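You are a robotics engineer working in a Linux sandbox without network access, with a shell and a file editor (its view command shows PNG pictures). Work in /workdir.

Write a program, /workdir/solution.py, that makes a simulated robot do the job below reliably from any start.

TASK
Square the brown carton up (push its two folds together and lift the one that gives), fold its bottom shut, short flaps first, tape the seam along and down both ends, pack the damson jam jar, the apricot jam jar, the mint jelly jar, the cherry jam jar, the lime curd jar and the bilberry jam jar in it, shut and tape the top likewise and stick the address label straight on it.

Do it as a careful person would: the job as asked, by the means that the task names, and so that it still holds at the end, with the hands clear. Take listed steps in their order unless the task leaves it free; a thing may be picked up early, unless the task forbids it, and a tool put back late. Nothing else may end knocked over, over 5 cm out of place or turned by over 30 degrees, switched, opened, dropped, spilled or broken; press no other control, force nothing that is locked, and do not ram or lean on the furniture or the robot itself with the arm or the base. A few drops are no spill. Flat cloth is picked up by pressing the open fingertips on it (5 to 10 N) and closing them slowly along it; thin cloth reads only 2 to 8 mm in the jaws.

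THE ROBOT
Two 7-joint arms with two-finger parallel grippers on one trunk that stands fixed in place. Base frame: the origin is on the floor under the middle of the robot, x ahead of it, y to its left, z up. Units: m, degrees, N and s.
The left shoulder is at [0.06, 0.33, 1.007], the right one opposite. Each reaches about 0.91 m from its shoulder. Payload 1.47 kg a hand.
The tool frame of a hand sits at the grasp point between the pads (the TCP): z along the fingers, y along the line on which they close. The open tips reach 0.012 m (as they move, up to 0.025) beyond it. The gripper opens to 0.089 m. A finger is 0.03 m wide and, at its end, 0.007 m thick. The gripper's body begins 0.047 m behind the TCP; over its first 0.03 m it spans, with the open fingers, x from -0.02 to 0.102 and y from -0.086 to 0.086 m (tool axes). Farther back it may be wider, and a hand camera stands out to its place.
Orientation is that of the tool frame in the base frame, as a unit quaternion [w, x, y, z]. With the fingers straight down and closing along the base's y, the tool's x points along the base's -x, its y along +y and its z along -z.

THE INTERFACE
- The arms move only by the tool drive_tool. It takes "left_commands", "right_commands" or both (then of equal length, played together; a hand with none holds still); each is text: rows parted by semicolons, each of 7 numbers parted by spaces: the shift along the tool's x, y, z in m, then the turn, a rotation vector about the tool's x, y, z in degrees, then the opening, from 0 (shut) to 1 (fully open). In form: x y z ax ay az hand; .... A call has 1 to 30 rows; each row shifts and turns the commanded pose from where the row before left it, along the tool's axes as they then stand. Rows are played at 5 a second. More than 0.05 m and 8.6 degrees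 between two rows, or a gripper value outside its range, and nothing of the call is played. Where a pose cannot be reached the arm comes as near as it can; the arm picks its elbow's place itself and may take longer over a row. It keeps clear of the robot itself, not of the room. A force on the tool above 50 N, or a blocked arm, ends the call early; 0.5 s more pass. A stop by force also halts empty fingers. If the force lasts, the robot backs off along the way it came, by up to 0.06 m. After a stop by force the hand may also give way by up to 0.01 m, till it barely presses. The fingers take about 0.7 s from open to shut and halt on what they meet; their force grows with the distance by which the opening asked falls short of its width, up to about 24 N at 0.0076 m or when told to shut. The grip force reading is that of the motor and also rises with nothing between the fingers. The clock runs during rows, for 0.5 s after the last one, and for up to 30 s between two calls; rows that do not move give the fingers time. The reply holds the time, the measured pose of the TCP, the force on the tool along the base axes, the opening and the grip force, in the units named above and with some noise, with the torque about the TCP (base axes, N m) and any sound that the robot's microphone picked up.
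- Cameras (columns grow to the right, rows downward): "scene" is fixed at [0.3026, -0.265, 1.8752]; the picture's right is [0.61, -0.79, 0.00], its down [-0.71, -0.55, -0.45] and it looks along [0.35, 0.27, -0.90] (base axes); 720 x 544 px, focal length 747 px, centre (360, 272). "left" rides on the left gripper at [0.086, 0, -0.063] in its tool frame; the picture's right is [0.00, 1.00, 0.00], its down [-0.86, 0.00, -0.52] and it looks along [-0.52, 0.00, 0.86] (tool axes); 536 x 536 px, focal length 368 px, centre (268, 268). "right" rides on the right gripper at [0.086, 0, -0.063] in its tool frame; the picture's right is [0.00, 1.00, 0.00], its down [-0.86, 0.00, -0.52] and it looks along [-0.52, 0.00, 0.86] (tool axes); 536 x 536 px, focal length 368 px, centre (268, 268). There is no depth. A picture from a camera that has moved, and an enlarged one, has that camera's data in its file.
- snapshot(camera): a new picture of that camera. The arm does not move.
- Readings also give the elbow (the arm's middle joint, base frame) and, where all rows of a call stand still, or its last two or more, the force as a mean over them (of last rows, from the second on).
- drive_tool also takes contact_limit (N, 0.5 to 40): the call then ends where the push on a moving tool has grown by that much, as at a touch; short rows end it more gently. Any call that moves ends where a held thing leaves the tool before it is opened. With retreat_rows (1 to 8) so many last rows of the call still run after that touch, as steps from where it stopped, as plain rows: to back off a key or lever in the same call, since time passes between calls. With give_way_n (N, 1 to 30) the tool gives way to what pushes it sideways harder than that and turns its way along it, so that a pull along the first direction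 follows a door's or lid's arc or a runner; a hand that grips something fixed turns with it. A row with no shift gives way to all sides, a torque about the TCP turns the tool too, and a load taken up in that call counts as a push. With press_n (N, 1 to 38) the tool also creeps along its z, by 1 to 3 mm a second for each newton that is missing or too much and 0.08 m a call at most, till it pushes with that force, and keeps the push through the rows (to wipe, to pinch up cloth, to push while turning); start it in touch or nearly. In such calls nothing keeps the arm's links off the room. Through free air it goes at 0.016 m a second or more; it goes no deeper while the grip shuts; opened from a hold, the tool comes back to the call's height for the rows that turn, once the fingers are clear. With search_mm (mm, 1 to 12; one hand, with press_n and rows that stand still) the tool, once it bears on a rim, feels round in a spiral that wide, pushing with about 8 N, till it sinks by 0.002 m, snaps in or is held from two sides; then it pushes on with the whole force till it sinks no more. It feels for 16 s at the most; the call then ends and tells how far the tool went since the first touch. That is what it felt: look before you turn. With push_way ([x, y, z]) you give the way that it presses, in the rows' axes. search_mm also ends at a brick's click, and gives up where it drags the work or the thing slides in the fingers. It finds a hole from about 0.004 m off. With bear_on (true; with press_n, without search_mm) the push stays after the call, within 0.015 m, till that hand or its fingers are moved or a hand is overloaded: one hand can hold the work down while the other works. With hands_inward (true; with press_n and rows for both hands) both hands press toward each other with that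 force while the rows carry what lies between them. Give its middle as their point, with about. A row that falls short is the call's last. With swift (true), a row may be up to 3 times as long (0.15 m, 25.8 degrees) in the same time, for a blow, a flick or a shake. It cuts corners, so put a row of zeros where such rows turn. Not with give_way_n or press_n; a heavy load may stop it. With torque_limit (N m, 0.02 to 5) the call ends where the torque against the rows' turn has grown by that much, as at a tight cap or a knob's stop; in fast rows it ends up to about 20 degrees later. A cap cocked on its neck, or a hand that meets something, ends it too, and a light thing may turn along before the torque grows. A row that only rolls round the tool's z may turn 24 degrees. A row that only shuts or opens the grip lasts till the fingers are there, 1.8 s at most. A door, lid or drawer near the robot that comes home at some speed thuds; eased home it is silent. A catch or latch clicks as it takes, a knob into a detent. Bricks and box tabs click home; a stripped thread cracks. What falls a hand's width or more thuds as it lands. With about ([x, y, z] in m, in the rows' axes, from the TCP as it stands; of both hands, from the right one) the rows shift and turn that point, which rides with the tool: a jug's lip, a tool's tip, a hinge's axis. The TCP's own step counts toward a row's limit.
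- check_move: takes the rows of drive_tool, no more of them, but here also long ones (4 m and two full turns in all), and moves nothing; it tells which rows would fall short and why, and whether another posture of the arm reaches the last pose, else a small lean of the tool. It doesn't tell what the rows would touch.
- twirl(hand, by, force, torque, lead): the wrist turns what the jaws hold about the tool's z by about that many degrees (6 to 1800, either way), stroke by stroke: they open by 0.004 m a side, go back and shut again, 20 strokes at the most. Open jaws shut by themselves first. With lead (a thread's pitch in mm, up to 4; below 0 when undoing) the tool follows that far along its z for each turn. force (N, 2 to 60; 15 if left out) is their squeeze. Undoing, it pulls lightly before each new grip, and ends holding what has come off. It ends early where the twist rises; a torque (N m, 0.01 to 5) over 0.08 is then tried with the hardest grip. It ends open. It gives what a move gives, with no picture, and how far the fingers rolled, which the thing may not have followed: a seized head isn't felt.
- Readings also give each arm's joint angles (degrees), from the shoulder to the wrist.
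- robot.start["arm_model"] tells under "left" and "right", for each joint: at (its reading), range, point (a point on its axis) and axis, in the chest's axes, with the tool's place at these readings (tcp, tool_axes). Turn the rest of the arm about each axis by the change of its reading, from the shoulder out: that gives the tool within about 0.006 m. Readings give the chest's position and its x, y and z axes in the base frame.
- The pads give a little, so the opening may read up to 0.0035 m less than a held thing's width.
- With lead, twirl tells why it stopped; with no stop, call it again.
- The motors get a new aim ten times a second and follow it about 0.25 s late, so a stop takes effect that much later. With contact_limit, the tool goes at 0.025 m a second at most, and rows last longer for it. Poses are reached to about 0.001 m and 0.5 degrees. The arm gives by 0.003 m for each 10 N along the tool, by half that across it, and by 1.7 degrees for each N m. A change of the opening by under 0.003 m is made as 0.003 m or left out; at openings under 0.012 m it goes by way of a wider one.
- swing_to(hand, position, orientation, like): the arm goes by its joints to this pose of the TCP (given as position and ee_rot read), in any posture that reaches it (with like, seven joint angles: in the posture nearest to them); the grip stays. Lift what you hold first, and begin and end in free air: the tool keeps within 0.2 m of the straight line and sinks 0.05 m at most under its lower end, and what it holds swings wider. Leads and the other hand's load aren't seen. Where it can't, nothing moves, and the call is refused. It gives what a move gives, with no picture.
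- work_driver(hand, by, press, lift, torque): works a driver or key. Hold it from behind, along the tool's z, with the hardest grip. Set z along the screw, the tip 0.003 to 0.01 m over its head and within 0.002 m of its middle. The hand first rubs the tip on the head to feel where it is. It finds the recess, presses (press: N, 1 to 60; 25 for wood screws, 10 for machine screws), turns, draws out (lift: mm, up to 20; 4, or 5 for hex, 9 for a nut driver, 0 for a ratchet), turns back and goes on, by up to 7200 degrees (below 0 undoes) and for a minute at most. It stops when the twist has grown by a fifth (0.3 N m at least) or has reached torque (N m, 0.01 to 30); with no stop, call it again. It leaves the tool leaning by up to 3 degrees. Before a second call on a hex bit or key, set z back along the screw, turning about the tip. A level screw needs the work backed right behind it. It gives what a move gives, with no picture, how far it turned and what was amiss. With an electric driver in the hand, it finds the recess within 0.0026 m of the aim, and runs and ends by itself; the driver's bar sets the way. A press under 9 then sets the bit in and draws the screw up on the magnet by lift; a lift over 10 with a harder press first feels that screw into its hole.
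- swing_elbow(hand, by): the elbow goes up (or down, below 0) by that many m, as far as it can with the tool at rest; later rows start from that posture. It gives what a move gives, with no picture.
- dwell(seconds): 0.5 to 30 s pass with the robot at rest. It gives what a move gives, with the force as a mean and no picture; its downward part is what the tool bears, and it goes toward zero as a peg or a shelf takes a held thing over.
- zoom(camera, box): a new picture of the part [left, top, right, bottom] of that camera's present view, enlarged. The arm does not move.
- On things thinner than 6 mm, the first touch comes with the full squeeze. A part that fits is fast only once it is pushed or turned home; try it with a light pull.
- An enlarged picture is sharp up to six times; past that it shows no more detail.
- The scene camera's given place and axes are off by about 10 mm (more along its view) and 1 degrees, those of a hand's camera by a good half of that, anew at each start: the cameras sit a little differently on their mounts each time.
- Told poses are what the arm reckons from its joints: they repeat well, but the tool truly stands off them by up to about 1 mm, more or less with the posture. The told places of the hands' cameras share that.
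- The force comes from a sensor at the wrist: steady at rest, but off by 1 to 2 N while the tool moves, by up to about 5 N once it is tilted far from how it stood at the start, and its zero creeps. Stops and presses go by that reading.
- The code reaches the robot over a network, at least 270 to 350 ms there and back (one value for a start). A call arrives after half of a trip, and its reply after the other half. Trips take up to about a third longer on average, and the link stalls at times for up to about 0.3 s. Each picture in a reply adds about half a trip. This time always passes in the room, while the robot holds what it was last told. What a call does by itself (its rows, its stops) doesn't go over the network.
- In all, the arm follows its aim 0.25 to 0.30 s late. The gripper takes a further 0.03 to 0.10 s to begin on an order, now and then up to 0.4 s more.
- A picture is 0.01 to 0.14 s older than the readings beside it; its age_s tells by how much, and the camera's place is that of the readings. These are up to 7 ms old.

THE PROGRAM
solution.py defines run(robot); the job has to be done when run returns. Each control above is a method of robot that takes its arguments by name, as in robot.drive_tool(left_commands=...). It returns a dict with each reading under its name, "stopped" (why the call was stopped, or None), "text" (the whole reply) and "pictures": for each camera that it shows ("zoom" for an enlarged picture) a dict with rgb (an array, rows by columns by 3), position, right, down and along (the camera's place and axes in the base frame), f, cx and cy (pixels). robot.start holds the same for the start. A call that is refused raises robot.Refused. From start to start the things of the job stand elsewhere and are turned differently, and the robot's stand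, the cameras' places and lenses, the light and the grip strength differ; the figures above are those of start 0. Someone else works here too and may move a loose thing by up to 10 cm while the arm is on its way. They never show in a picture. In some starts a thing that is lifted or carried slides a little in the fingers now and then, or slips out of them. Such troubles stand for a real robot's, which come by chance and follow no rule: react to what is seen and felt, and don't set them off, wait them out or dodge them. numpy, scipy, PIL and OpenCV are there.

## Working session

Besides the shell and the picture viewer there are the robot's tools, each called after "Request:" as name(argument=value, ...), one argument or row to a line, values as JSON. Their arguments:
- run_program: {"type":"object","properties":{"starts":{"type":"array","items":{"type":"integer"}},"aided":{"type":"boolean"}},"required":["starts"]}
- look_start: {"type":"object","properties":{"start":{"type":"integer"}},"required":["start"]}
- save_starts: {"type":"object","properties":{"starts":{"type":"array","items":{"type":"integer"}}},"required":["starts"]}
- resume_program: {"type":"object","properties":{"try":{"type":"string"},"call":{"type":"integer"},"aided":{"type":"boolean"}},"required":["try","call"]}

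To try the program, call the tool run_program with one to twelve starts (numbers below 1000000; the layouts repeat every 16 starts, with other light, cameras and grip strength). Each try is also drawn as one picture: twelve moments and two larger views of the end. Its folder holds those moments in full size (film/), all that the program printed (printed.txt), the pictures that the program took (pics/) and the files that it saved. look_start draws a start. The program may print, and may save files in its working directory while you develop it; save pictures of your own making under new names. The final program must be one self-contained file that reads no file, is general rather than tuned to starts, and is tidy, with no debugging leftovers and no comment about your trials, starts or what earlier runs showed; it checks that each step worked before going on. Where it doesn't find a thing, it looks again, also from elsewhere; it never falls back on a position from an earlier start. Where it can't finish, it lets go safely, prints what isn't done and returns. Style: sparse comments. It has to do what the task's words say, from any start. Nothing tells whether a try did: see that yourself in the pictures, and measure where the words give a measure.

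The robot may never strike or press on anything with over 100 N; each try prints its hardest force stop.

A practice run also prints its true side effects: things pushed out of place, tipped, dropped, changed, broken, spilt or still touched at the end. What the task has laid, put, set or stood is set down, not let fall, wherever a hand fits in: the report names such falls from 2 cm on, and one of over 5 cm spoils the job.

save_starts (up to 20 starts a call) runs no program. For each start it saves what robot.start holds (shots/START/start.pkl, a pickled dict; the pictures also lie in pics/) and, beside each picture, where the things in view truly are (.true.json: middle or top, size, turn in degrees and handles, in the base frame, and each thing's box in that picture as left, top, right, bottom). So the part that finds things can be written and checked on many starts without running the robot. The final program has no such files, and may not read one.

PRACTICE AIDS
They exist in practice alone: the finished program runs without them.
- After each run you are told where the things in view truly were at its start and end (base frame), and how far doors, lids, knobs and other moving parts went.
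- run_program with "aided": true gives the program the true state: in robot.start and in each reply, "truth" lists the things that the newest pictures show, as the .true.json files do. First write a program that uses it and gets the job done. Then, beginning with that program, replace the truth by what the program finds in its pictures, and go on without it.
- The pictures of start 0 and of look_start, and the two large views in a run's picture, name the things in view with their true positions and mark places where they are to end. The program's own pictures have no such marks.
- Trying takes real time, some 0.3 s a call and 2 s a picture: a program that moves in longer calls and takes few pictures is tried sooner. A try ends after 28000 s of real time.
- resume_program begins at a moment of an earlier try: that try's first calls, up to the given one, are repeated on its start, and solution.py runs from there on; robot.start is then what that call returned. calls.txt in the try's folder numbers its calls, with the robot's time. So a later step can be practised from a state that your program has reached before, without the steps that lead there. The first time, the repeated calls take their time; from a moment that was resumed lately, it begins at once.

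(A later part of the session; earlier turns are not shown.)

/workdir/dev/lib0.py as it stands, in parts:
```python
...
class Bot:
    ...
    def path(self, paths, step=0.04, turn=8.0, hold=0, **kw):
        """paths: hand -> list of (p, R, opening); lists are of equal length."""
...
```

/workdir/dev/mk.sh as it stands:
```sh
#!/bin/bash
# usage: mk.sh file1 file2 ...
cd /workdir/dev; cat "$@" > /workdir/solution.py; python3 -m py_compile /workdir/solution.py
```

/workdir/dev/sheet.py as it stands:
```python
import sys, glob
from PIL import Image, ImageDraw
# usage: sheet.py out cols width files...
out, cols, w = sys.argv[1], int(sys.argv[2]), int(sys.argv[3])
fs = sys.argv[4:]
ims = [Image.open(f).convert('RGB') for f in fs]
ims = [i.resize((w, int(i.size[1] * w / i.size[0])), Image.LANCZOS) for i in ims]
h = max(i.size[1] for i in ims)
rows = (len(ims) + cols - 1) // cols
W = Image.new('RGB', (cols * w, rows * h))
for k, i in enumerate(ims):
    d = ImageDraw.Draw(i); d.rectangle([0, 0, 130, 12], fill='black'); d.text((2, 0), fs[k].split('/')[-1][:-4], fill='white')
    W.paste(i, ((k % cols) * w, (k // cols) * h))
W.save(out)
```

View /workdir/tmp/a.png

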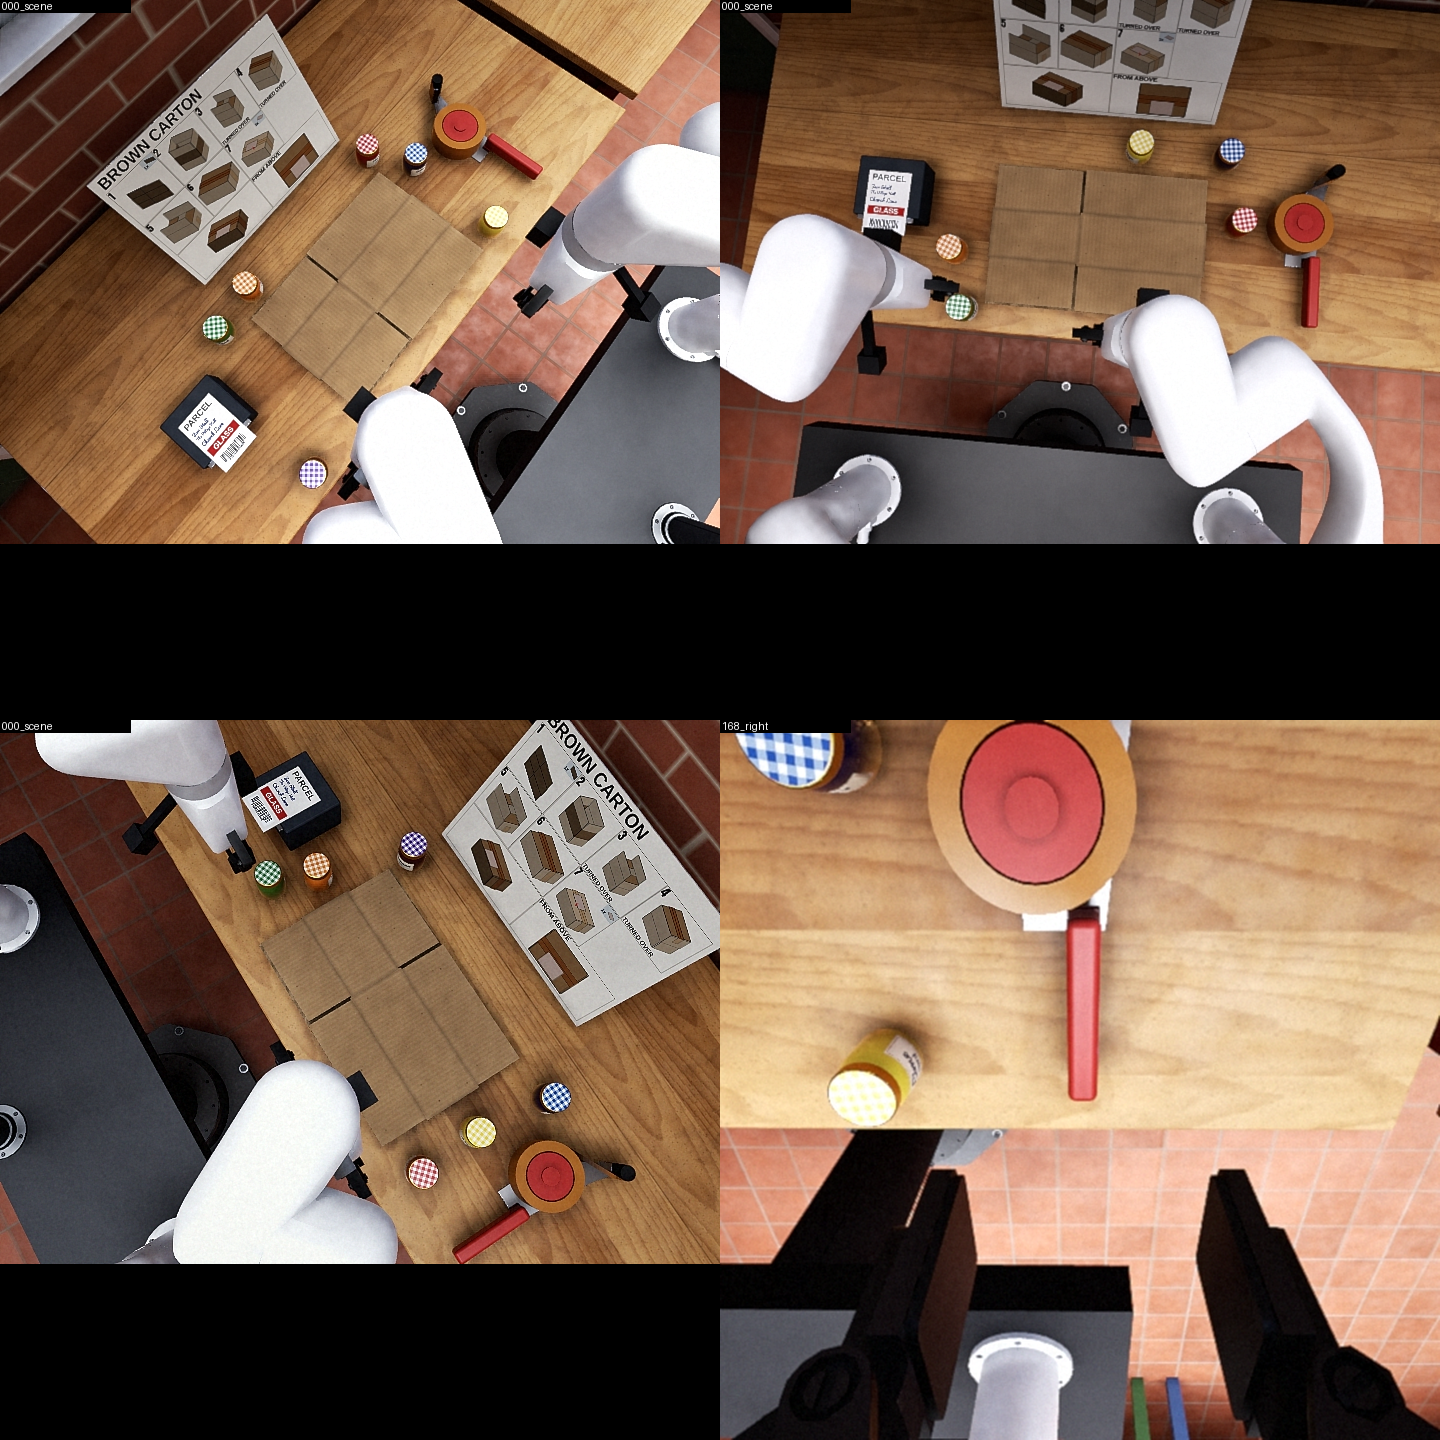

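```bash
cd /workdir
cd dev; cat > p0_core.py <<'E'
"""Erects a carton, packs six jars in it, tapes it shut and labels it."""
import re

import cv2
import numpy as np
from scipy import ndimage
from scipy.optimize import least_squares, linear_sum_assignment, minimize
from scipy.spatial.transform import Rotation

A = np.array
norm = np.linalg.norm
X, Y, Z = np.eye(3)
SIDE = {'left': 1, 'right': -1}
TABLE = 0.74
STROKE = 0.0888
WRIST = 0.247
REACH = 0.685
CAMERA = A([0.086, 0, -0.063])
GAZE = A([-0.5174, 0, 0.8557])


class Snag(Exception):
    """A step did not work out."""


def unit(v):
    return A(v, float) / norm(v)


def cos(deg):
    return np.cos(np.radians(deg))


def sin(deg):
    return np.sin(np.radians(deg))


def wrap(deg, period=360):
    return (deg + period / 2) % period - period / 2


def heading(deg):
    return A([cos(deg), sin(deg), 0])


def azimuth(v):
    return np.degrees(np.arctan2(v[1], v[0]))


def level(p, z):
    return A([p[0], p[1], z])


def rot(axis, deg):
    return Rotation.from_rotvec(unit(axis) * deg, degrees=True).as_matrix()


def turn_between(R, S):
    return Rotation.from_matrix(R.T @ S).as_rotvec(degrees=True)


def frame(z, x):
    """Tool axes as columns, from the fingers' direction and the camera's side."""
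    z = unit(z)
    x = unit(x - z * (x @ z))
    return np.column_stack([x, np.cross(z, x), z])


def hanging(roll, tilt=(0, 0, 0)):
    """Tool axes with the fingers down and the camera toward roll, then tilted by a rotation vector."""
    return Rotation.from_rotvec(tilt, degrees=True).as_matrix() @ frame(-Z, heading(roll))


def tilt_and_roll(R):
    axis = np.cross(-Z, R[:, 2])
    tilt = axis / (norm(axis) + 1e-12) * np.degrees(np.arctan2(norm(axis), -R[2, 2]))
    return tilt, azimuth(Rotation.from_rotvec(-tilt, degrees=True).apply(R[:, 0]))


def tip(opening):
    """How far the fingertips reach beyond the TCP."""
    return np.interp(opening, [0, 0.25, 0.5, 0.75, 1], [0.025, 0.0248, 0.0235, 0.019, 0.012])


def touch(point, normal, R, opening=0.0, gap=0.0):
    """Goal that puts the fingertips on a surface."""
    reach = 0.012 * abs(R[:, 0] @ normal) + (opening * STROKE / 2 + 0.003) * abs(R[:, 1] @ normal) + 0.004
    return point - R[:, 2] * (tip(opening) - 0.004) + normal * (reach + gap), R, opening


def viewpoint(eye, target, top):
    """Goal that has the hand camera look from eye at target, with the picture's top toward top."""
    R = frame(A(target) - eye, top) @ frame(GAZE, X).T
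    return eye - R @ CAMERA, R


class Arms:
    """Moves the hands through goals: (position, axes, opening), where None or nothing means unchanged."""

    def __init__(self, robot):
        self.robot = robot
        self.last = robot.start
        self.heard = []
        self.shoulder = {h: A(self.last['chest position']) + [0.06, 0.33 * s, 0] for h, s in SIDE.items()}
        self.aim = {h: (*self.pose(h), min(1.0, self.gap(h) / STROKE)) for h in SIDE}

    def call(self, name, **kw):
        reply = getattr(self.robot, name)(**kw)
        if 'left_position' in reply:
            self.last = reply
        for sounds in re.findall(r'heard: (.*)', reply['text']):
            self.heard += re.findall(r'\w+', sounds)
        return reply

    def pose(self, h):
        w, x, y, z = self.last[h + '_ee_rot']
        return A(self.last[h + '_position']), Rotation.from_quat([x, y, z, w]).as_matrix()

    def gap(self, h):
        return self.last[h + '_opening']

    def force(self, h):
        return A(self.last[h + '_wrist_force'])

    def stretch(self, h, p, R):
        return p - WRIST * R[:, 2] - self.shoulder[h]

    def reaches(self, h, p, R, *_):
        return norm(self.stretch(h, p, R)) < REACH

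    def swivel(self, h, start, goal):
        """Axes along a leg; wide turns go the way round that keeps the wrist off its end stop."""
        turn = turn_between(start[1], goal[1])
        if norm(turn) < 45:
            return lambda t: start[1] @ Rotation.from_rotvec(t * turn, degrees=True).as_matrix()
        ends = []
        for p, R, _ in (start, goal):
            tilt, roll = tilt_and_roll(R)
            out = azimuth(self.stretch(h, p, R) + 0.1 * X)
            wound = wrap(roll - out)
            joint = SIDE[h] * self.last[h + '_joint angles'][6]
            if R is start[1] and norm(turn_between(R, self.pose(h)[1])) < 5 and abs(wound - joint) > 270:
                wound += 360 * np.sign(joint)
            ends.append(np.r_[out + wound, tilt])
        mix = lambda t: ends[0] + t * (ends[1] - ends[0])
        return lambda t: hanging(mix(t)[0], mix(t)[1:])

    def trace(self, goals, step, turn):
        """Cuts the way into rows, drawing the wrist in where a turn would carry it out of reach."""
        poses = {h: [self.aim[h]] for h in goals}
        for k in range(max(map(len, goals.values()))):
            legs, rows = {}, 1
            for h, way in goals.items():
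                start = poses[h][-1]
                wanted = (*way[k], None, None, None) if k < len(way) else (None,) * 3
                goal = [a if b is None else b for a, b in zip(start, wanted)]
                axes = self.swivel(h, start, goal)
                swept = 10 * max(norm(turn_between(axes(t), axes(t + 0.1))) for t in (0, 0.45, 0.9))
                rows = max(rows, int(np.ceil(max(norm(goal[0] - start[0]) / step, swept / turn) - 1e-3)))
                legs[h] = start, goal, axes
            for h, (start, goal, axes) in legs.items():
                most = max(REACH - 0.01, *(norm(self.stretch(h, p, R)) for p, R, _ in (start, goal)))
                for t in np.arange(1, rows + 1) / rows:
                    p, R = start[0] + t * (goal[0] - start[0]), axes(t)
                    out = self.stretch(h, p, R)
                    poses[h].append((p - out * max(0, 1 - most / norm(out)), R, start[2] + t * (goal[2] - start[2])))
        return poses

    def go(self, goals, step=0.04, turn=8.0, hold=0, **options):
        """Plays the hands' lists of goals together. Tells whether a touch ended the move."""
        poses = self.trace(goals, step, turn)
        for way in poses.values():
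            way += [way[-1]] * hold
        total = len(way) - 1
        for first in range(0, total, 30):
            rows = {h + '_commands': ';'.join(map(self.row, way[first:first + 30], way[first + 1:])) for h, way in poses.items()}
            reply = self.call('drive_tool', **rows, **options)
            stopped = reply['stopped']
            at = re.search(r'stopped in row (\d+)', reply['text'])
            done = min(first + (int(at[1]) if at else 30), total)
            self.aim.update({h: way[done] for h, way in poses.items()})
            if not stopped and 'out of reach' not in reply['text']:
                continue
            # Any stop takes the push off both hands.
            pushing = {h: [aim] for h, aim in self.aim.items() if h not in poses and norm(aim[0] - self.pose(h)[0]) > 0.002}
            self.aim = {h: (*self.pose(h), aim[2]) for h, aim in self.aim.items()}
            if not stopped or 'contact_limit' not in options and 'left the tool' not in stopped:
                raise Snag(stopped or 'a hand did not reach its goal')
            if 'left the tool' in stopped:
                rest = {h: way[done:] for h, way in poses.items()}
                return self.go({**pushing, **rest}, min(0.045, max(step, 0.01) * 1.1), 8.3, **options)
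            if pushing:
                self.go(pushing)
            return True
        return False

    @staticmethod
    def row(a, b):
        return ' '.join('%.5f' % v for v in (*a[1].T @ (b[0] - a[0]), *turn_between(a[1], b[1]), b[2]))

    def move(self, h, p=None, R=None, opening=None, **options):
        return self.go({h: [(p, R, opening)]}, **options)

    def both(self, steps, **options):
        return self.go({h: [s[h] for s in steps] for h in SIDE}, **options)

    def shifted(self, h, by):
        return (self.aim[h][0] + by,)

    def snap(self, camera):
        return self.call('snapshot', camera=camera)['pictures'][camera]
E
cat > e1.py <<'E'


def run(robot):
    import time
    t0 = time.time()
    b = Arms(robot)
    def views(s):
        far = viewpoint(A([0.46, 0.25 * s, 1.27]), [0.53, 0.25 * s, TABLE], X)
        inward = viewpoint(A([0.56, 0.42 * s, 1.2]), [0.6, 0.33 * s, TABLE], -s * Y)
        outward = viewpoint(A([0.54, 0.16 * s, 1.18]), [0.6, 0.26 * s, TABLE], s * Y)
        return [inward, far, outward][::s]
    V = {h: views(s) for h, s in SIDE.items()}
    print(b.last['left_joint angles'], b.last['right_joint angles'])
    for k in range(3):
        b.go({h: [V[h][k]] for h in SIDE}, hold=1)
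        print(b.last['clock'], b.last['left_joint angles'], b.last['right_joint angles'])
        for h in SIDE: b.snap(h)
    b.snap('scene')
    print(t0, time.time(), [k for k in b.last if 'force' in k])
E
./mk.sh p0_core.py e1.py
```

```text
(no output)
```

Request:
run_program(
  starts=[0,1,2,3],
)

```text
start 0: the program ran to its end; ended at 14 s after 10 calls; force stops 0; side effects: none; picture: runs/034_start0/film.png
truly, at the start (base frame, m): damson jam jar middle [0.541, 0.4, 0.772], turned -57.0 degrees; brown carton inside top [0.614, 0.098, 0.828], turned -103.0 degrees; apricot jam jar middle [0.628, 0.28, 0.772], turned 77.0 degrees; mint jelly jar middle [0.796, 0.273, 0.772], turned -26.0 degrees; cherry jam jar middle [0.567, -0.23, 0.772], turned -108.0 degrees; lime curd jar middle [0.673, -0.253, 0.772], turned -77.0 degrees; bilberry jam jar middle [0.878, -0.228, 0.772], turned 134.0 degrees; address label middle [0.658, 0.421, 0.816], turned -83.0 degrees; brown carton left bottom flap middle [0.578, 0.142, 0.749], turned to 0.0 degrees (shut 90.0, open 0.0); brown carton front bottom flap middle [0.566, 0.108, 0.742], turned to 0.0 degrees (shut 90.0, open 0.0); brown carton left wall middle [0.666, 0.122, 0.749], turned to 2.0 degrees (shut 90.0, open 0.0)
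truly, at the end (base frame, m): damson jam jar middle [0.541, 0.4, 0.772], turned -57.0 degrees; brown carton inside top [0.614, 0.098, 0.828], turned -103.0 degrees; apricot jam jar middle [0.628, 0.28, 0.772], turned 77.0 degrees; mint jelly jar middle [0.796, 0.273, 0.772], turned -26.0 degrees; cherry jam jar middle [0.567, -0.23, 0.772], turned -108.0 degrees; lime curd jar middle [0.673, -0.253, 0.772], turned -77.0 degrees; bilberry jam jar middle [0.878, -0.228, 0.772], turned 134.0 degrees; address label middle [0.658, 0.421, 0.816], turned -83.0 degrees; brown carton left bottom flap middle [0.578, 0.142, 0.749], turned to 0.0 degrees (shut 90.0, open 0.0); brown carton front bottom flap middle [0.566, 0.108, 0.742], turned to 0.0 degrees (shut 90.0, open 0.0); brown carton left wall middle [0.666, 0.122, 0.749], turned to 2.0 degrees (shut 90.0, open 0.0); red tape gun middle [0.678, -0.385, 0.769], turned 0.0 degrees; brown carton back bottom flap middle [0.529, -0.057, 0.752], turned to 0.0 degrees (shut 90.0, open 0.0); brown carton left top flap middle [0.753, 0.102, 0.749], turned to 0.0 degrees (shut 90.0, open 0.0); brown carton front top flap middle [0.75, 0.067, 0.742], turned to 0.0 degrees (shut 90.0, open 0.0); brown carton back wall middle [0.621, -0.078, 0.752], turned to 178.0 degrees (shut 90.0, open 0.0)
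truly, parts that move: brown carton left bottom flap turns from 90 (shut) to 0 (open) degrees: 0 at the start, 0 to 0 on the way, 0 at the end; brown carton front bottom flap turns from 90 (shut) to 0 (open) degrees: 0 at the start, 0 to 0 on the way, 0 at the end; brown carton left wall turns from 90 (shut) to 0 (open) degrees: 2 at the start, 2 to 2 on the way, 2 at the end; brown carton back bottom flap turns from 90 (shut) to 0 (open) degrees: 0 at the start, 0 to 0 on the way, 0 at the end; brown carton right bottom flap turns from 90 (shut) to 0 (open) degrees: -0 at the start, -0 to -0 on the way, -0 at the end; brown carton back wall turns from 90 (shut) to 0 (open) degrees: 178 at the start, 178 to 178 on the way, 178 at the end; brown carton right top flap turns from 90 (shut) to 0 (open) degrees: -0 at the start, -0 to -0 on the way, -0 at the end; brown carton back top flap turns from 90 (shut) to 0 (open) degrees: 0 at the start, 0 to 0 on the way, 0 at the end
[35.7, -26.3, -15.8, 123.0, -7.0, 82.4, -157.6] [-48.3, -15.4, 11.3, 113.1, 3.0, 82.1, 142.2]
3.5 [3.5, 24.5, -46.4, 77.4, 52.9, 109.7, -128.8] [5.6, 33.5, 51.8, 71.0, -59.0, 117.4, 139.2]
8.0 [2.0, -47.0, 10.0, 138.0, 0.2, 50.5, 11.3] [1.1, -47.0, 10.6, 137.9, 1.3, 50.5, 10.8]
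12.4 [4.2, 34.9, 55.0, 70.7, -61.1, 119.0, 139.9] [6.5, 26.0, -51.5, 77.3, 55.1, 111.2, -129.6]
1798250697.8433769 1798250708.9864254 ['left_wrist_force', 'left_grip_force', 'right_wrist_force', 'right_grip_force']

start 1: the program ran to its end; ended at 20 s after 11 calls; force stops 0; side effects: none; picture: runs/034_start1/film.png
truly, at the start (base frame, m): brown carton middle [0.505, 0.085, 0.742], turned -90.0 degrees; damson jam jar middle [0.394, 0.266, 0.772], turned 67.0 degrees; brown carton inside top [0.46, 0.085, 0.828], turned -90.0 degrees; apricot jam jar middle [0.384, 0.352, 0.772], turned -103.0 degrees; mint jelly jar middle [0.735, 0.234, 0.772], turned -107.0 degrees; cherry jam jar middle [0.406, -0.235, 0.772], turned -34.0 degrees; lime curd jar middle [0.529, -0.245, 0.772], turned -70.0 degrees; bilberry jam jar middle [0.682, -0.224, 0.772], turned -173.0 degrees; address label middle [0.532, 0.303, 0.816], turned -107.0 degrees; brown carton back bottom flap middle [0.411, -0.085, 0.752], turned to 0.0 degrees (shut 90.0, open 0.0); brown carton back wall middle [0.505, -0.085, 0.752], turned to 178.0 degrees (shut 90.0, open 0.0); brown carton back top flap middle [0.599, -0.085, 0.752], turned to 0.0 degrees (shut 90.0, open 0.0); red tape gun middle [0.528, -0.385, 0.769], turned 0.0 degrees; brown carton front bottom flap middle [0.411, 0.085, 0.742], turned to 0.0 degrees (shut 90.0, open 0.0); label feeder middle [0.557, 0.296, 0.777], turned -107.0 degrees; brown carton left bottom flap middle [0.415, 0.12, 0.749], turned to 0.0 degrees (shut 90.0, open 0.0)
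truly, at the end (base frame, m): damson jam jar middle [0.394, 0.266, 0.772], turned 67.0 degrees; brown carton inside top [0.46, 0.085, 0.828], turned -90.0 degrees; apricot jam jar middle [0.384, 0.352, 0.772], turned -103.0 degrees; mint jelly jar middle [0.735, 0.234, 0.772], turned -107.0 degrees; cherry jam jar middle [0.406, -0.235, 0.772], turned -34.0 degrees; lime curd jar middle [0.529, -0.245, 0.772], turned -70.0 degrees; bilberry jam jar middle [0.682, -0.224, 0.772], turned -173.0 degrees; address label middle [0.532, 0.303, 0.816], turned -107.0 degrees; brown carton left top flap middle [0.595, 0.12, 0.749], turned to 0.0 degrees (shut 90.0, open 0.0); brown carton left wall middle [0.505, 0.12, 0.749], turned to 2.0 degrees (shut 90.0, open 0.0); red tape gun middle [0.528, -0.385, 0.769], turned 0.0 degrees; label feeder middle [0.557, 0.296, 0.777], turned -107.0 degrees; brown carton front top flap middle [0.599, 0.085, 0.742], turned to 0.0 degrees (shut 90.0, open 0.0); brown carton left bottom flap middle [0.415, 0.12, 0.749], turned to 0.0 degrees (shut 90.0, open 0.0); brown carton front bottom flap middle [0.411, 0.085, 0.742], turned to 0.0 degrees (shut 90.0, open 0.0); brown carton back top flap middle [0.599, -0.085, 0.752], turned to 0.0 degrees (shut 90.0, open 0.0)
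truly, parts that move: brown carton back bottom flap turns from 90 (shut) to 0 (open) degrees: 0 at the start, 0 to 0 on the way, 0 at the end; brown carton back wall turns from 90 (shut) to 0 (open) degrees: 178 at the start, 178 to 178 on the way, 178 at the end; brown carton back top flap turns from 90 (shut) to 0 (open) degrees: 0 at the start, 0 to 0 on the way, 0 at the end; brown carton front bottom flap turns from 90 (shut) to 0 (open) degrees: 0 at the start, 0 to 0 on the way, 0 at the end; brown carton left bottom flap turns from 90 (shut) to 0 (open) degrees: 0 at the start, 0 to 0 on the way, 0 at the end; brown carton front top flap turns from 90 (shut) to 0 (open) degrees: 0 at the start, 0 to 0 on the way, 0 at the end; brown carton left wall turns from 90 (shut) to 0 (open) degrees: 2 at the start, 2 to 2 on the way, 2 at the end; brown carton left top flap turns from 90 (shut) to 0 (open) degrees: 0 at the start, 0 to 0 on the way, 0 at the end
[60.4, -33.2, -32.7, 118.5, -17.2, 90.3, -147.9] [82.8, -22.7, -50.7, 122.1, -18.1, 73.5, -140.3]
9.0 [102.8, -31.7, -113.4, 81.6, 13.2, 90.4, -104.8] [78.5, 37.5, -62.0, 75.6, -11.1, 94.7, 112.7]
13.7 [103.9, 82.5, -146.9, 131.6, 67.2, 93.2, -38.3] [91.9, -66.6, -31.6, 131.7, -66.1, 91.4, 61.2]
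18.3 [71.6, 91.9, -131.8, 71.2, 56.9, 116.0, 72.0] [113.2, -90.5, -48.1, 76.9, -56.3, 112.5, -61.4]
1798250697.0325553 1798250712.0502403 ['left_wrist_force', 'left_grip_force', 'right_wrist_force', 'right_grip_force']

start 2: the program ran to its end; ended at 20 s after 11 calls; force stops 0; side effects: none; picture: runs/034_start2/film.png
truly, at the start (base frame, m): brown carton middle [0.58, -0.019, 0.742], turned -83.0 degrees; damson jam jar middle [0.491, 0.198, 0.772], turned -54.0 degrees; brown carton inside top [0.536, -0.025, 0.828], turned -83.0 degrees; apricot jam jar middle [0.718, 0.158, 0.772], turned 100.0 degrees; mint jelly jar middle [0.503, 0.285, 0.772], turned 71.0 degrees; cherry jam jar middle [0.586, -0.365, 0.772], turned -97.0 degrees; lime curd jar middle [0.785, -0.027, 0.772], turned -151.0 degrees; bilberry jam jar middle [0.778, -0.318, 0.772], turned -6.0 degrees; address label middle [0.683, 0.281, 0.816], turned -61.0 degrees; brown carton back bottom flap middle [0.507, -0.199, 0.752], turned to 0.0 degrees (shut 90.0, open 0.0); brown carton front bottom flap middle [0.487, -0.03, 0.742], turned to 0.0 degrees (shut 90.0, open 0.0); brown carton left bottom flap middle [0.487, 0.005, 0.749], turned to 0.0 degrees (shut 90.0, open 0.0); brown carton back wall middle [0.6, -0.188, 0.752], turned to 178.0 degrees (shut 90.0, open 0.0); brown carton left wall middle [0.576, 0.016, 0.749], turned to 2.0 degrees (shut 90.0, open 0.0)
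truly, at the end (base frame, m): brown carton middle [0.58, -0.019, 0.742], turned -83.0 degrees; damson jam jar middle [0.491, 0.198, 0.772], turned -54.0 degrees; brown carton inside top [0.536, -0.025, 0.828], turned -83.0 degrees; apricot jam jar middle [0.718, 0.158, 0.772], turned 100.0 degrees; mint jelly jar middle [0.503, 0.285, 0.772], turned 71.0 degrees; cherry jam jar middle [0.586, -0.365, 0.772], turned -97.0 degrees; lime curd jar middle [0.785, -0.027, 0.772], turned -151.0 degrees; bilberry jam jar middle [0.778, -0.318, 0.772], turned -6.0 degrees; address label middle [0.683, 0.281, 0.816], turned -61.0 degrees; red tape gun middle [0.629, -0.485, 0.769], turned 0.0 degrees; brown carton left wall middle [0.576, 0.016, 0.749], turned to 2.0 degrees (shut 90.0, open 0.0); brown carton left bottom flap middle [0.487, 0.005, 0.749], turned to 0.0 degrees (shut 90.0, open 0.0); brown carton left top flap middle [0.665, 0.026, 0.749], turned to 0.0 degrees (shut 90.0, open 0.0); label feeder middle [0.706, 0.294, 0.777], turned -61.0 degrees; brown carton front bottom flap middle [0.487, -0.03, 0.742], turned to 0.0 degrees (shut 90.0, open 0.0); brown carton front top flap middle [0.673, -0.008, 0.742], turned to 0.0 degrees (shut 90.0, open 0.0)
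truly, parts that move: brown carton back bottom flap turns from 90 (shut) to 0 (open) degrees: 0 at the start, 0 to 0 on the way, 0 at the end; brown carton front bottom flap turns from 90 (shut) to 0 (open) degrees: 0 at the start, 0 to 0 on the way, 0 at the end; brown carton left bottom flap turns from 90 (shut) to 0 (open) degrees: 0 at the start, 0 to 0 on the way, 0 at the end; brown carton back wall turns from 90 (shut) to 0 (open) degrees: 178 at the start, 178 to 178 on the way, 178 at the end; brown carton left wall turns from 90 (shut) to 0 (open) degrees: 2 at the start, 2 to 2 on the way, 2 at the end; brown carton back top flap turns from 90 (shut) to 0 (open) degrees: 0 at the start, 0 to 0 on the way, 0 at the end; brown carton left top flap turns from 90 (shut) to 0 (open) degrees: 0 at the start, 0 to 0 on the way, 0 at the end; brown carton front top flap turns from 90 (shut) to 0 (open) degrees: 0 at the start, 0 to 0 on the way, 0 at the end
[60.6, -26.8, -22.4, 117.9, -9.9, 87.2, -139.1] [46.3, -20.7, -10.5, 120.5, -3.7, 79.9, -142.8]
9.0 [13.0, 30.6, -63.6, 76.9, 60.7, 115.6, -132.1] [44.4, 25.1, -8.4, 73.5, -35.5, 103.0, 127.9]
13.5 [101.9, 83.7, -147.4, 131.4, 68.4, 95.2, -39.0] [49.5, -49.5, -19.0, 135.4, -39.2, 61.9, 42.1]
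18.1 [71.1, 92.1, -132.4, 70.9, 57.4, 116.7, 71.6] [100.8, -70.1, -72.7, 80.1, -30.8, 96.3, -75.2]
1798250695.5332043 1798250710.2093115 ['left_wrist_force', 'left_grip_force', 'right_wrist_force', 'right_grip_force']

start 3: the program ran to its end; ended at 19 s after 11 calls; force stops 0; side effects: none; picture: runs/034_start3/film.png
truly, at the start (base frame, m): brown carton middle [0.555, -0.065, 0.742], turned -90.0 degrees; damson jam jar middle [0.733, 0.048, 0.772], turned -86.0 degrees; brown carton inside top [0.51, -0.065, 0.828], turned -90.0 degrees; apricot jam jar middle [0.571, 0.103, 0.772], turned 75.0 degrees; mint jelly jar middle [0.493, 0.134, 0.772], turned 113.0 degrees; cherry jam jar middle [0.45, -0.416, 0.772], turned -138.0 degrees; lime curd jar middle [0.56, -0.412, 0.772], turned -71.0 degrees; bilberry jam jar middle [0.691, -0.43, 0.772], turned 1.0 degrees; address label middle [0.58, 0.235, 0.816], turned -90.0 degrees; brown carton left bottom flap middle [0.465, -0.03, 0.749], turned to 0.0 degrees (shut 90.0, open 0.0); label feeder middle [0.606, 0.235, 0.777], turned -90.0 degrees; brown carton left wall middle [0.555, -0.03, 0.749], turned to 2.0 degrees (shut 90.0, open 0.0); brown carton front bottom flap middle [0.461, -0.065, 0.742], turned to 0.0 degrees (shut 90.0, open 0.0); brown carton back bottom flap middle [0.461, -0.235, 0.752], turned to 0.0 degrees (shut 90.0, open 0.0); brown carton left top flap middle [0.645, -0.03, 0.749], turned to 0.0 degrees (shut 90.0, open 0.0); brown carton front top flap middle [0.649, -0.065, 0.742], turned to 0.0 degrees (shut 90.0, open 0.0)
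truly, at the end (base frame, m): brown carton middle [0.555, -0.065, 0.742], turned -90.0 degrees; damson jam jar middle [0.733, 0.048, 0.772], turned -86.0 degrees; brown carton inside top [0.51, -0.065, 0.828], turned -90.0 degrees; apricot jam jar middle [0.571, 0.103, 0.772], turned 75.0 degrees; mint jelly jar middle [0.493, 0.134, 0.772], turned 113.0 degrees; cherry jam jar middle [0.45, -0.416, 0.772], turned -138.0 degrees; lime curd jar middle [0.56, -0.412, 0.772], turned -71.0 degrees; bilberry jam jar middle [0.691, -0.43, 0.772], turned 1.0 degrees; address label middle [0.58, 0.235, 0.816], turned -90.0 degrees; label feeder middle [0.606, 0.235, 0.777], turned -90.0 degrees; red tape gun middle [0.578, -0.535, 0.769], turned 0.0 degrees; brown carton left wall middle [0.555, -0.03, 0.749], turned to 2.0 degrees (shut 90.0, open 0.0); brown carton left bottom flap middle [0.465, -0.03, 0.749], turned to 0.0 degrees (shut 90.0, open 0.0); brown carton left top flap middle [0.645, -0.03, 0.749], turned to 0.0 degrees (shut 90.0, open 0.0); brown carton right wall middle [0.555, -0.27, 0.745], turned to 2.0 degrees (shut 90.0, open 0.0); brown carton right top flap middle [0.645, -0.27, 0.745], turned to -0.0 degrees (shut 90.0, open 0.0)
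truly, parts that move: brown carton left bottom flap turns from 90 (shut) to 0 (open) degrees: 0 at the start, 0 to 0 on the way, 0 at the end; brown carton left wall turns from 90 (shut) to 0 (open) degrees: 2 at the start, 2 to 2 on the way, 2 at the end; brown carton front bottom flap turns from 90 (shut) to 0 (open) degrees: 0 at the start, 0 to 0 on the way, 0 at the end; brown carton back bottom flap turns from 90 (shut) to 0 (open) degrees: 0 at the start, 0 to 0 on the way, 0 at the end; brown carton left top flap turns from 90 (shut) to 0 (open) degrees: 0 at the start, 0 to 0 on the way, 0 at the end; brown carton front top flap turns from 90 (shut) to 0 (open) degrees: 0 at the start, 0 to 0 on the way, 0 at the end; brown carton back wall turns from 90 (shut) to 0 (open) degrees: 178 at the start, 178 to 178 on the way, 178 at the end; brown carton back top flap turns from 90 (shut) to 0 (open) degrees: 0 at the start, 0 to 0 on the way, 0 at the end
[27.5, -5.8, 2.2, 110.7, 0.2, 75.0, -150.4] [73.3, -45.0, -38.6, 119.9, -26.5, 97.2, -139.7]
8.8 [-8.2, 20.7, -29.1, 78.3, 46.5, 105.4, -125.9] [59.4, 27.2, -29.7, 74.6, -27.8, 99.4, 123.4]
13.1 [-9.7, -49.2, 17.4, 137.8, 11.8, 51.2, 2.6] [65.9, -54.4, -26.1, 133.9, -50.3, 71.1, 50.4]
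17.5 [-95.1, -51.5, 97.3, 75.9, 6.6, 94.0, 100.7] [104.5, -78.7, -63.8, 79.0, -40.8, 101.6, -69.3]
1798250697.6464016 1798250712.2041552 ['left_wrist_force', 'left_grip_force', 'right_wrist_force', 'right_grip_force']
```

```bash
cd /workdir; ls runs/034_start1/pics; python3 dev/sheet.py tmp/a.png 4 400 $(ls runs/034_start1/pics/*_left.png) $(ls runs/034_start1/pics/*_right.png) $(ls runs/034_start0/pics/*_left.png)
```

```text
000_left.json
000_left.png
000_right.json
000_right.png
000_scene.json
000_scene.png
004_left.json
004_left.png
005_right.json
005_right.png
008_left.json
008_left.png
009_right.json
009_right.png
011_left.json
011_left.png
012_right.json
012_right.png
014_scene.json
014_scene.png
```

View /workdir/tmp/a.png

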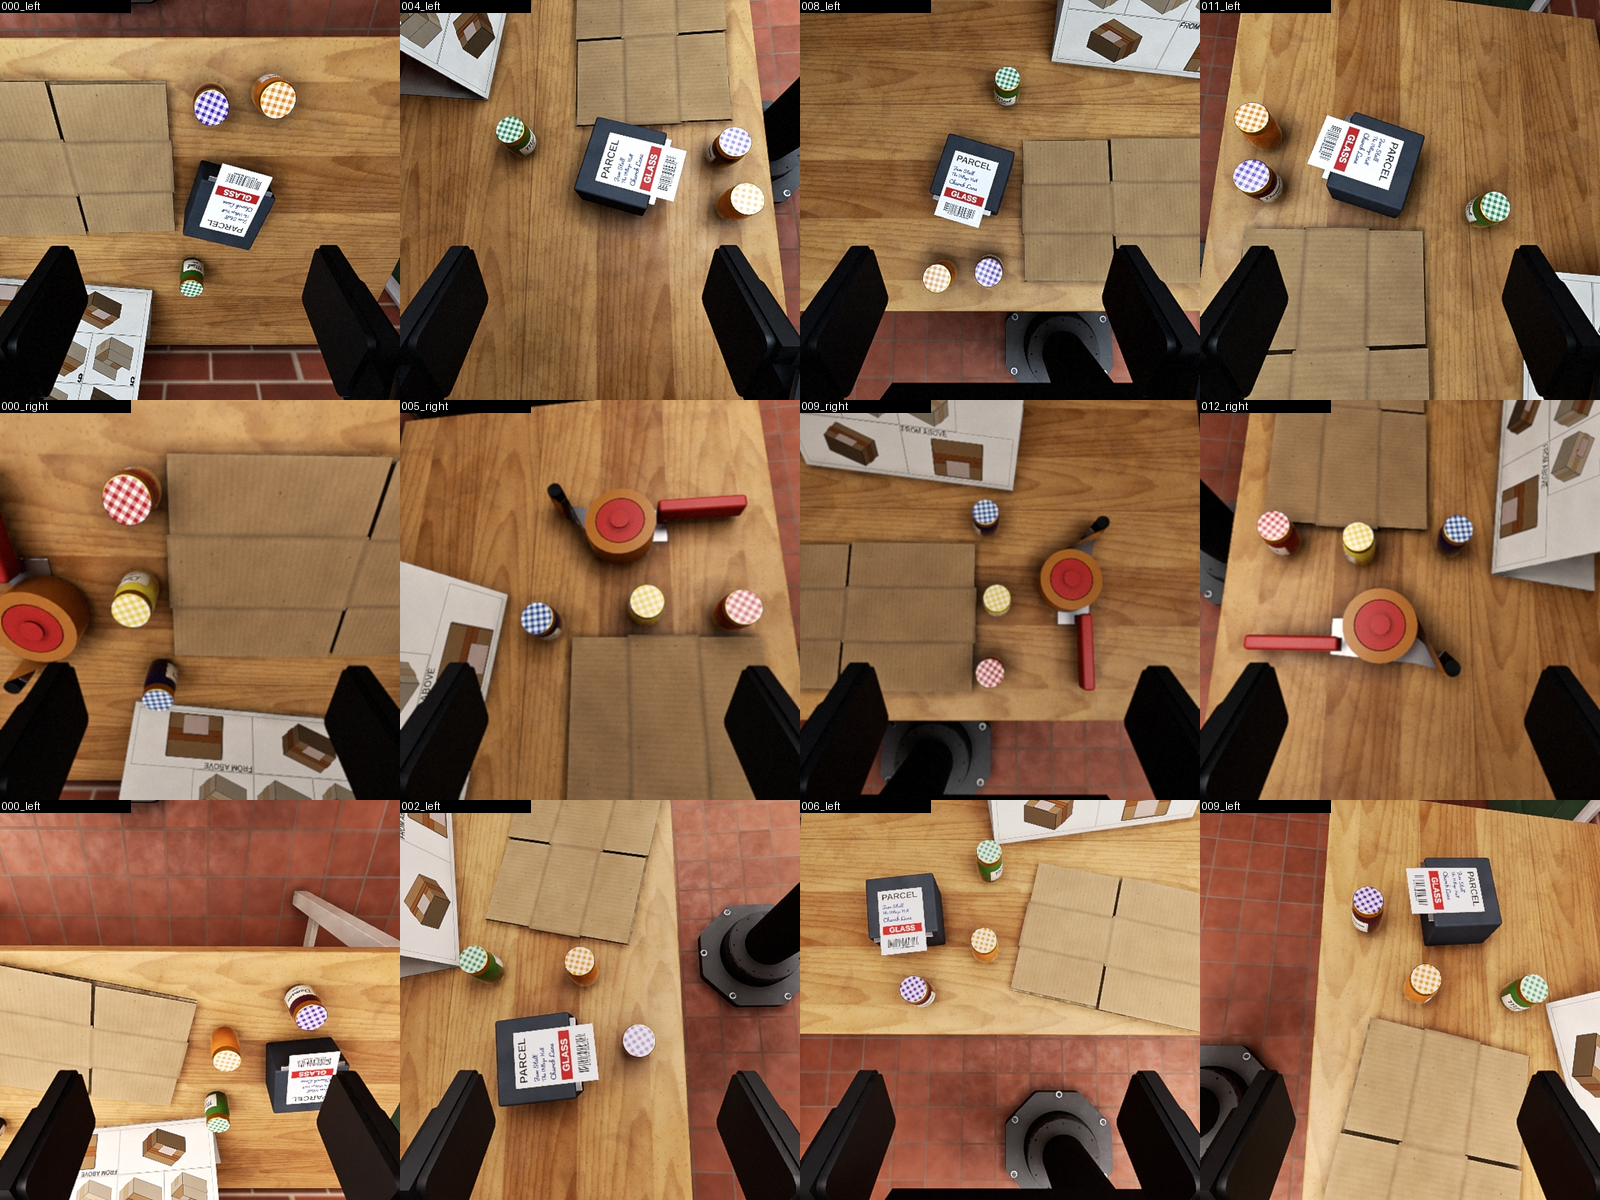

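```bash
cd /workdir; cd dev; cat > off.py <<'E'
import json, glob, pickle, sys, time, os
for _f in ('p0_core.py', 'p1_vision.py'):
    if os.path.exists('/workdir/dev/' + _f): exec(open('/workdir/dev/' + _f).read())
np.set_printoptions(precision=4, suppress=True, linewidth=160)
def load(f):
    f = f[:-4] if f.endswith('.png') else f
    d = json.load(open(f + '.json'))
    p = {k: (np.array(v) if isinstance(v, list) else v) for k, v in d.items()}
    p['rgb'] = cv2.imread(f + '.png')[:, :, ::-1].copy()
    return p
def things(s):
    T = {}
    for f in glob.glob('/workdir/shots/%d/pics/*.true.json' % (s % 16)):
        for t in json.load(open(f))['things']: T[t['name']] = t
    return T
def montage(ims, cols, out='/workdir/tmp/a.png'):
    h, w = max(i.shape[0] for i in ims), max(i.shape[1] for i in ims)
    rows = (len(ims) + cols - 1) // cols
    M = np.zeros((rows * h, cols * w, 3), np.uint8)
    for k, i in enumerate(ims):
        i = np.clip(i, 0, 255).astype(np.uint8)
        if i.ndim == 2: i = np.dstack([i] * 3)
        M[k // cols * h:k // cols * h + i.shape[0], k % cols * w:k % cols * w + i.shape[1]] = i
    cv2.imwrite(out, M[:, :, ::-1])
E
cat > t1.py <<'E'
exec(open('off.py').read())
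def proj(pic, P):
    d = P - pic['position']; z = d @ pic['along']
    return np.stack([pic['cx'] + pic['f'] * (d @ pic['right']) / z, pic['cy'] + pic['f'] * (d @ pic['down']) / z], -1)
ims = []
for s in range(4):
    T = things(s)
    for f in sorted(glob.glob('/workdir/runs/034_start%d/pics/*.png' % s)):
        if 'scene' in f: continue
        pic = load(f)
        for n, t in T.items():
            if 'jar' not in n: continue
            c = A(t['centre']); c[2] = .805
            u, v = proj(pic, c)
            if not (20 < u < 516 and 20 < v < 400): continue
            g = np.arange(-.04, .04, .0008)
            G = np.stack([*np.meshgrid(c[0] - g, c[1] - g, indexing='ij'), np.full((len(g),) * 2, .805)], -1)
            uv = proj(pic, G).astype(np.float32)
            im = cv2.remap(pic['rgb'], uv[..., 0], uv[..., 1], cv2.INTER_CUBIC)
            ims.append(im)
print(len(ims)); montage(ims, 14)
E
python3 t1.py
```

```text
89
```

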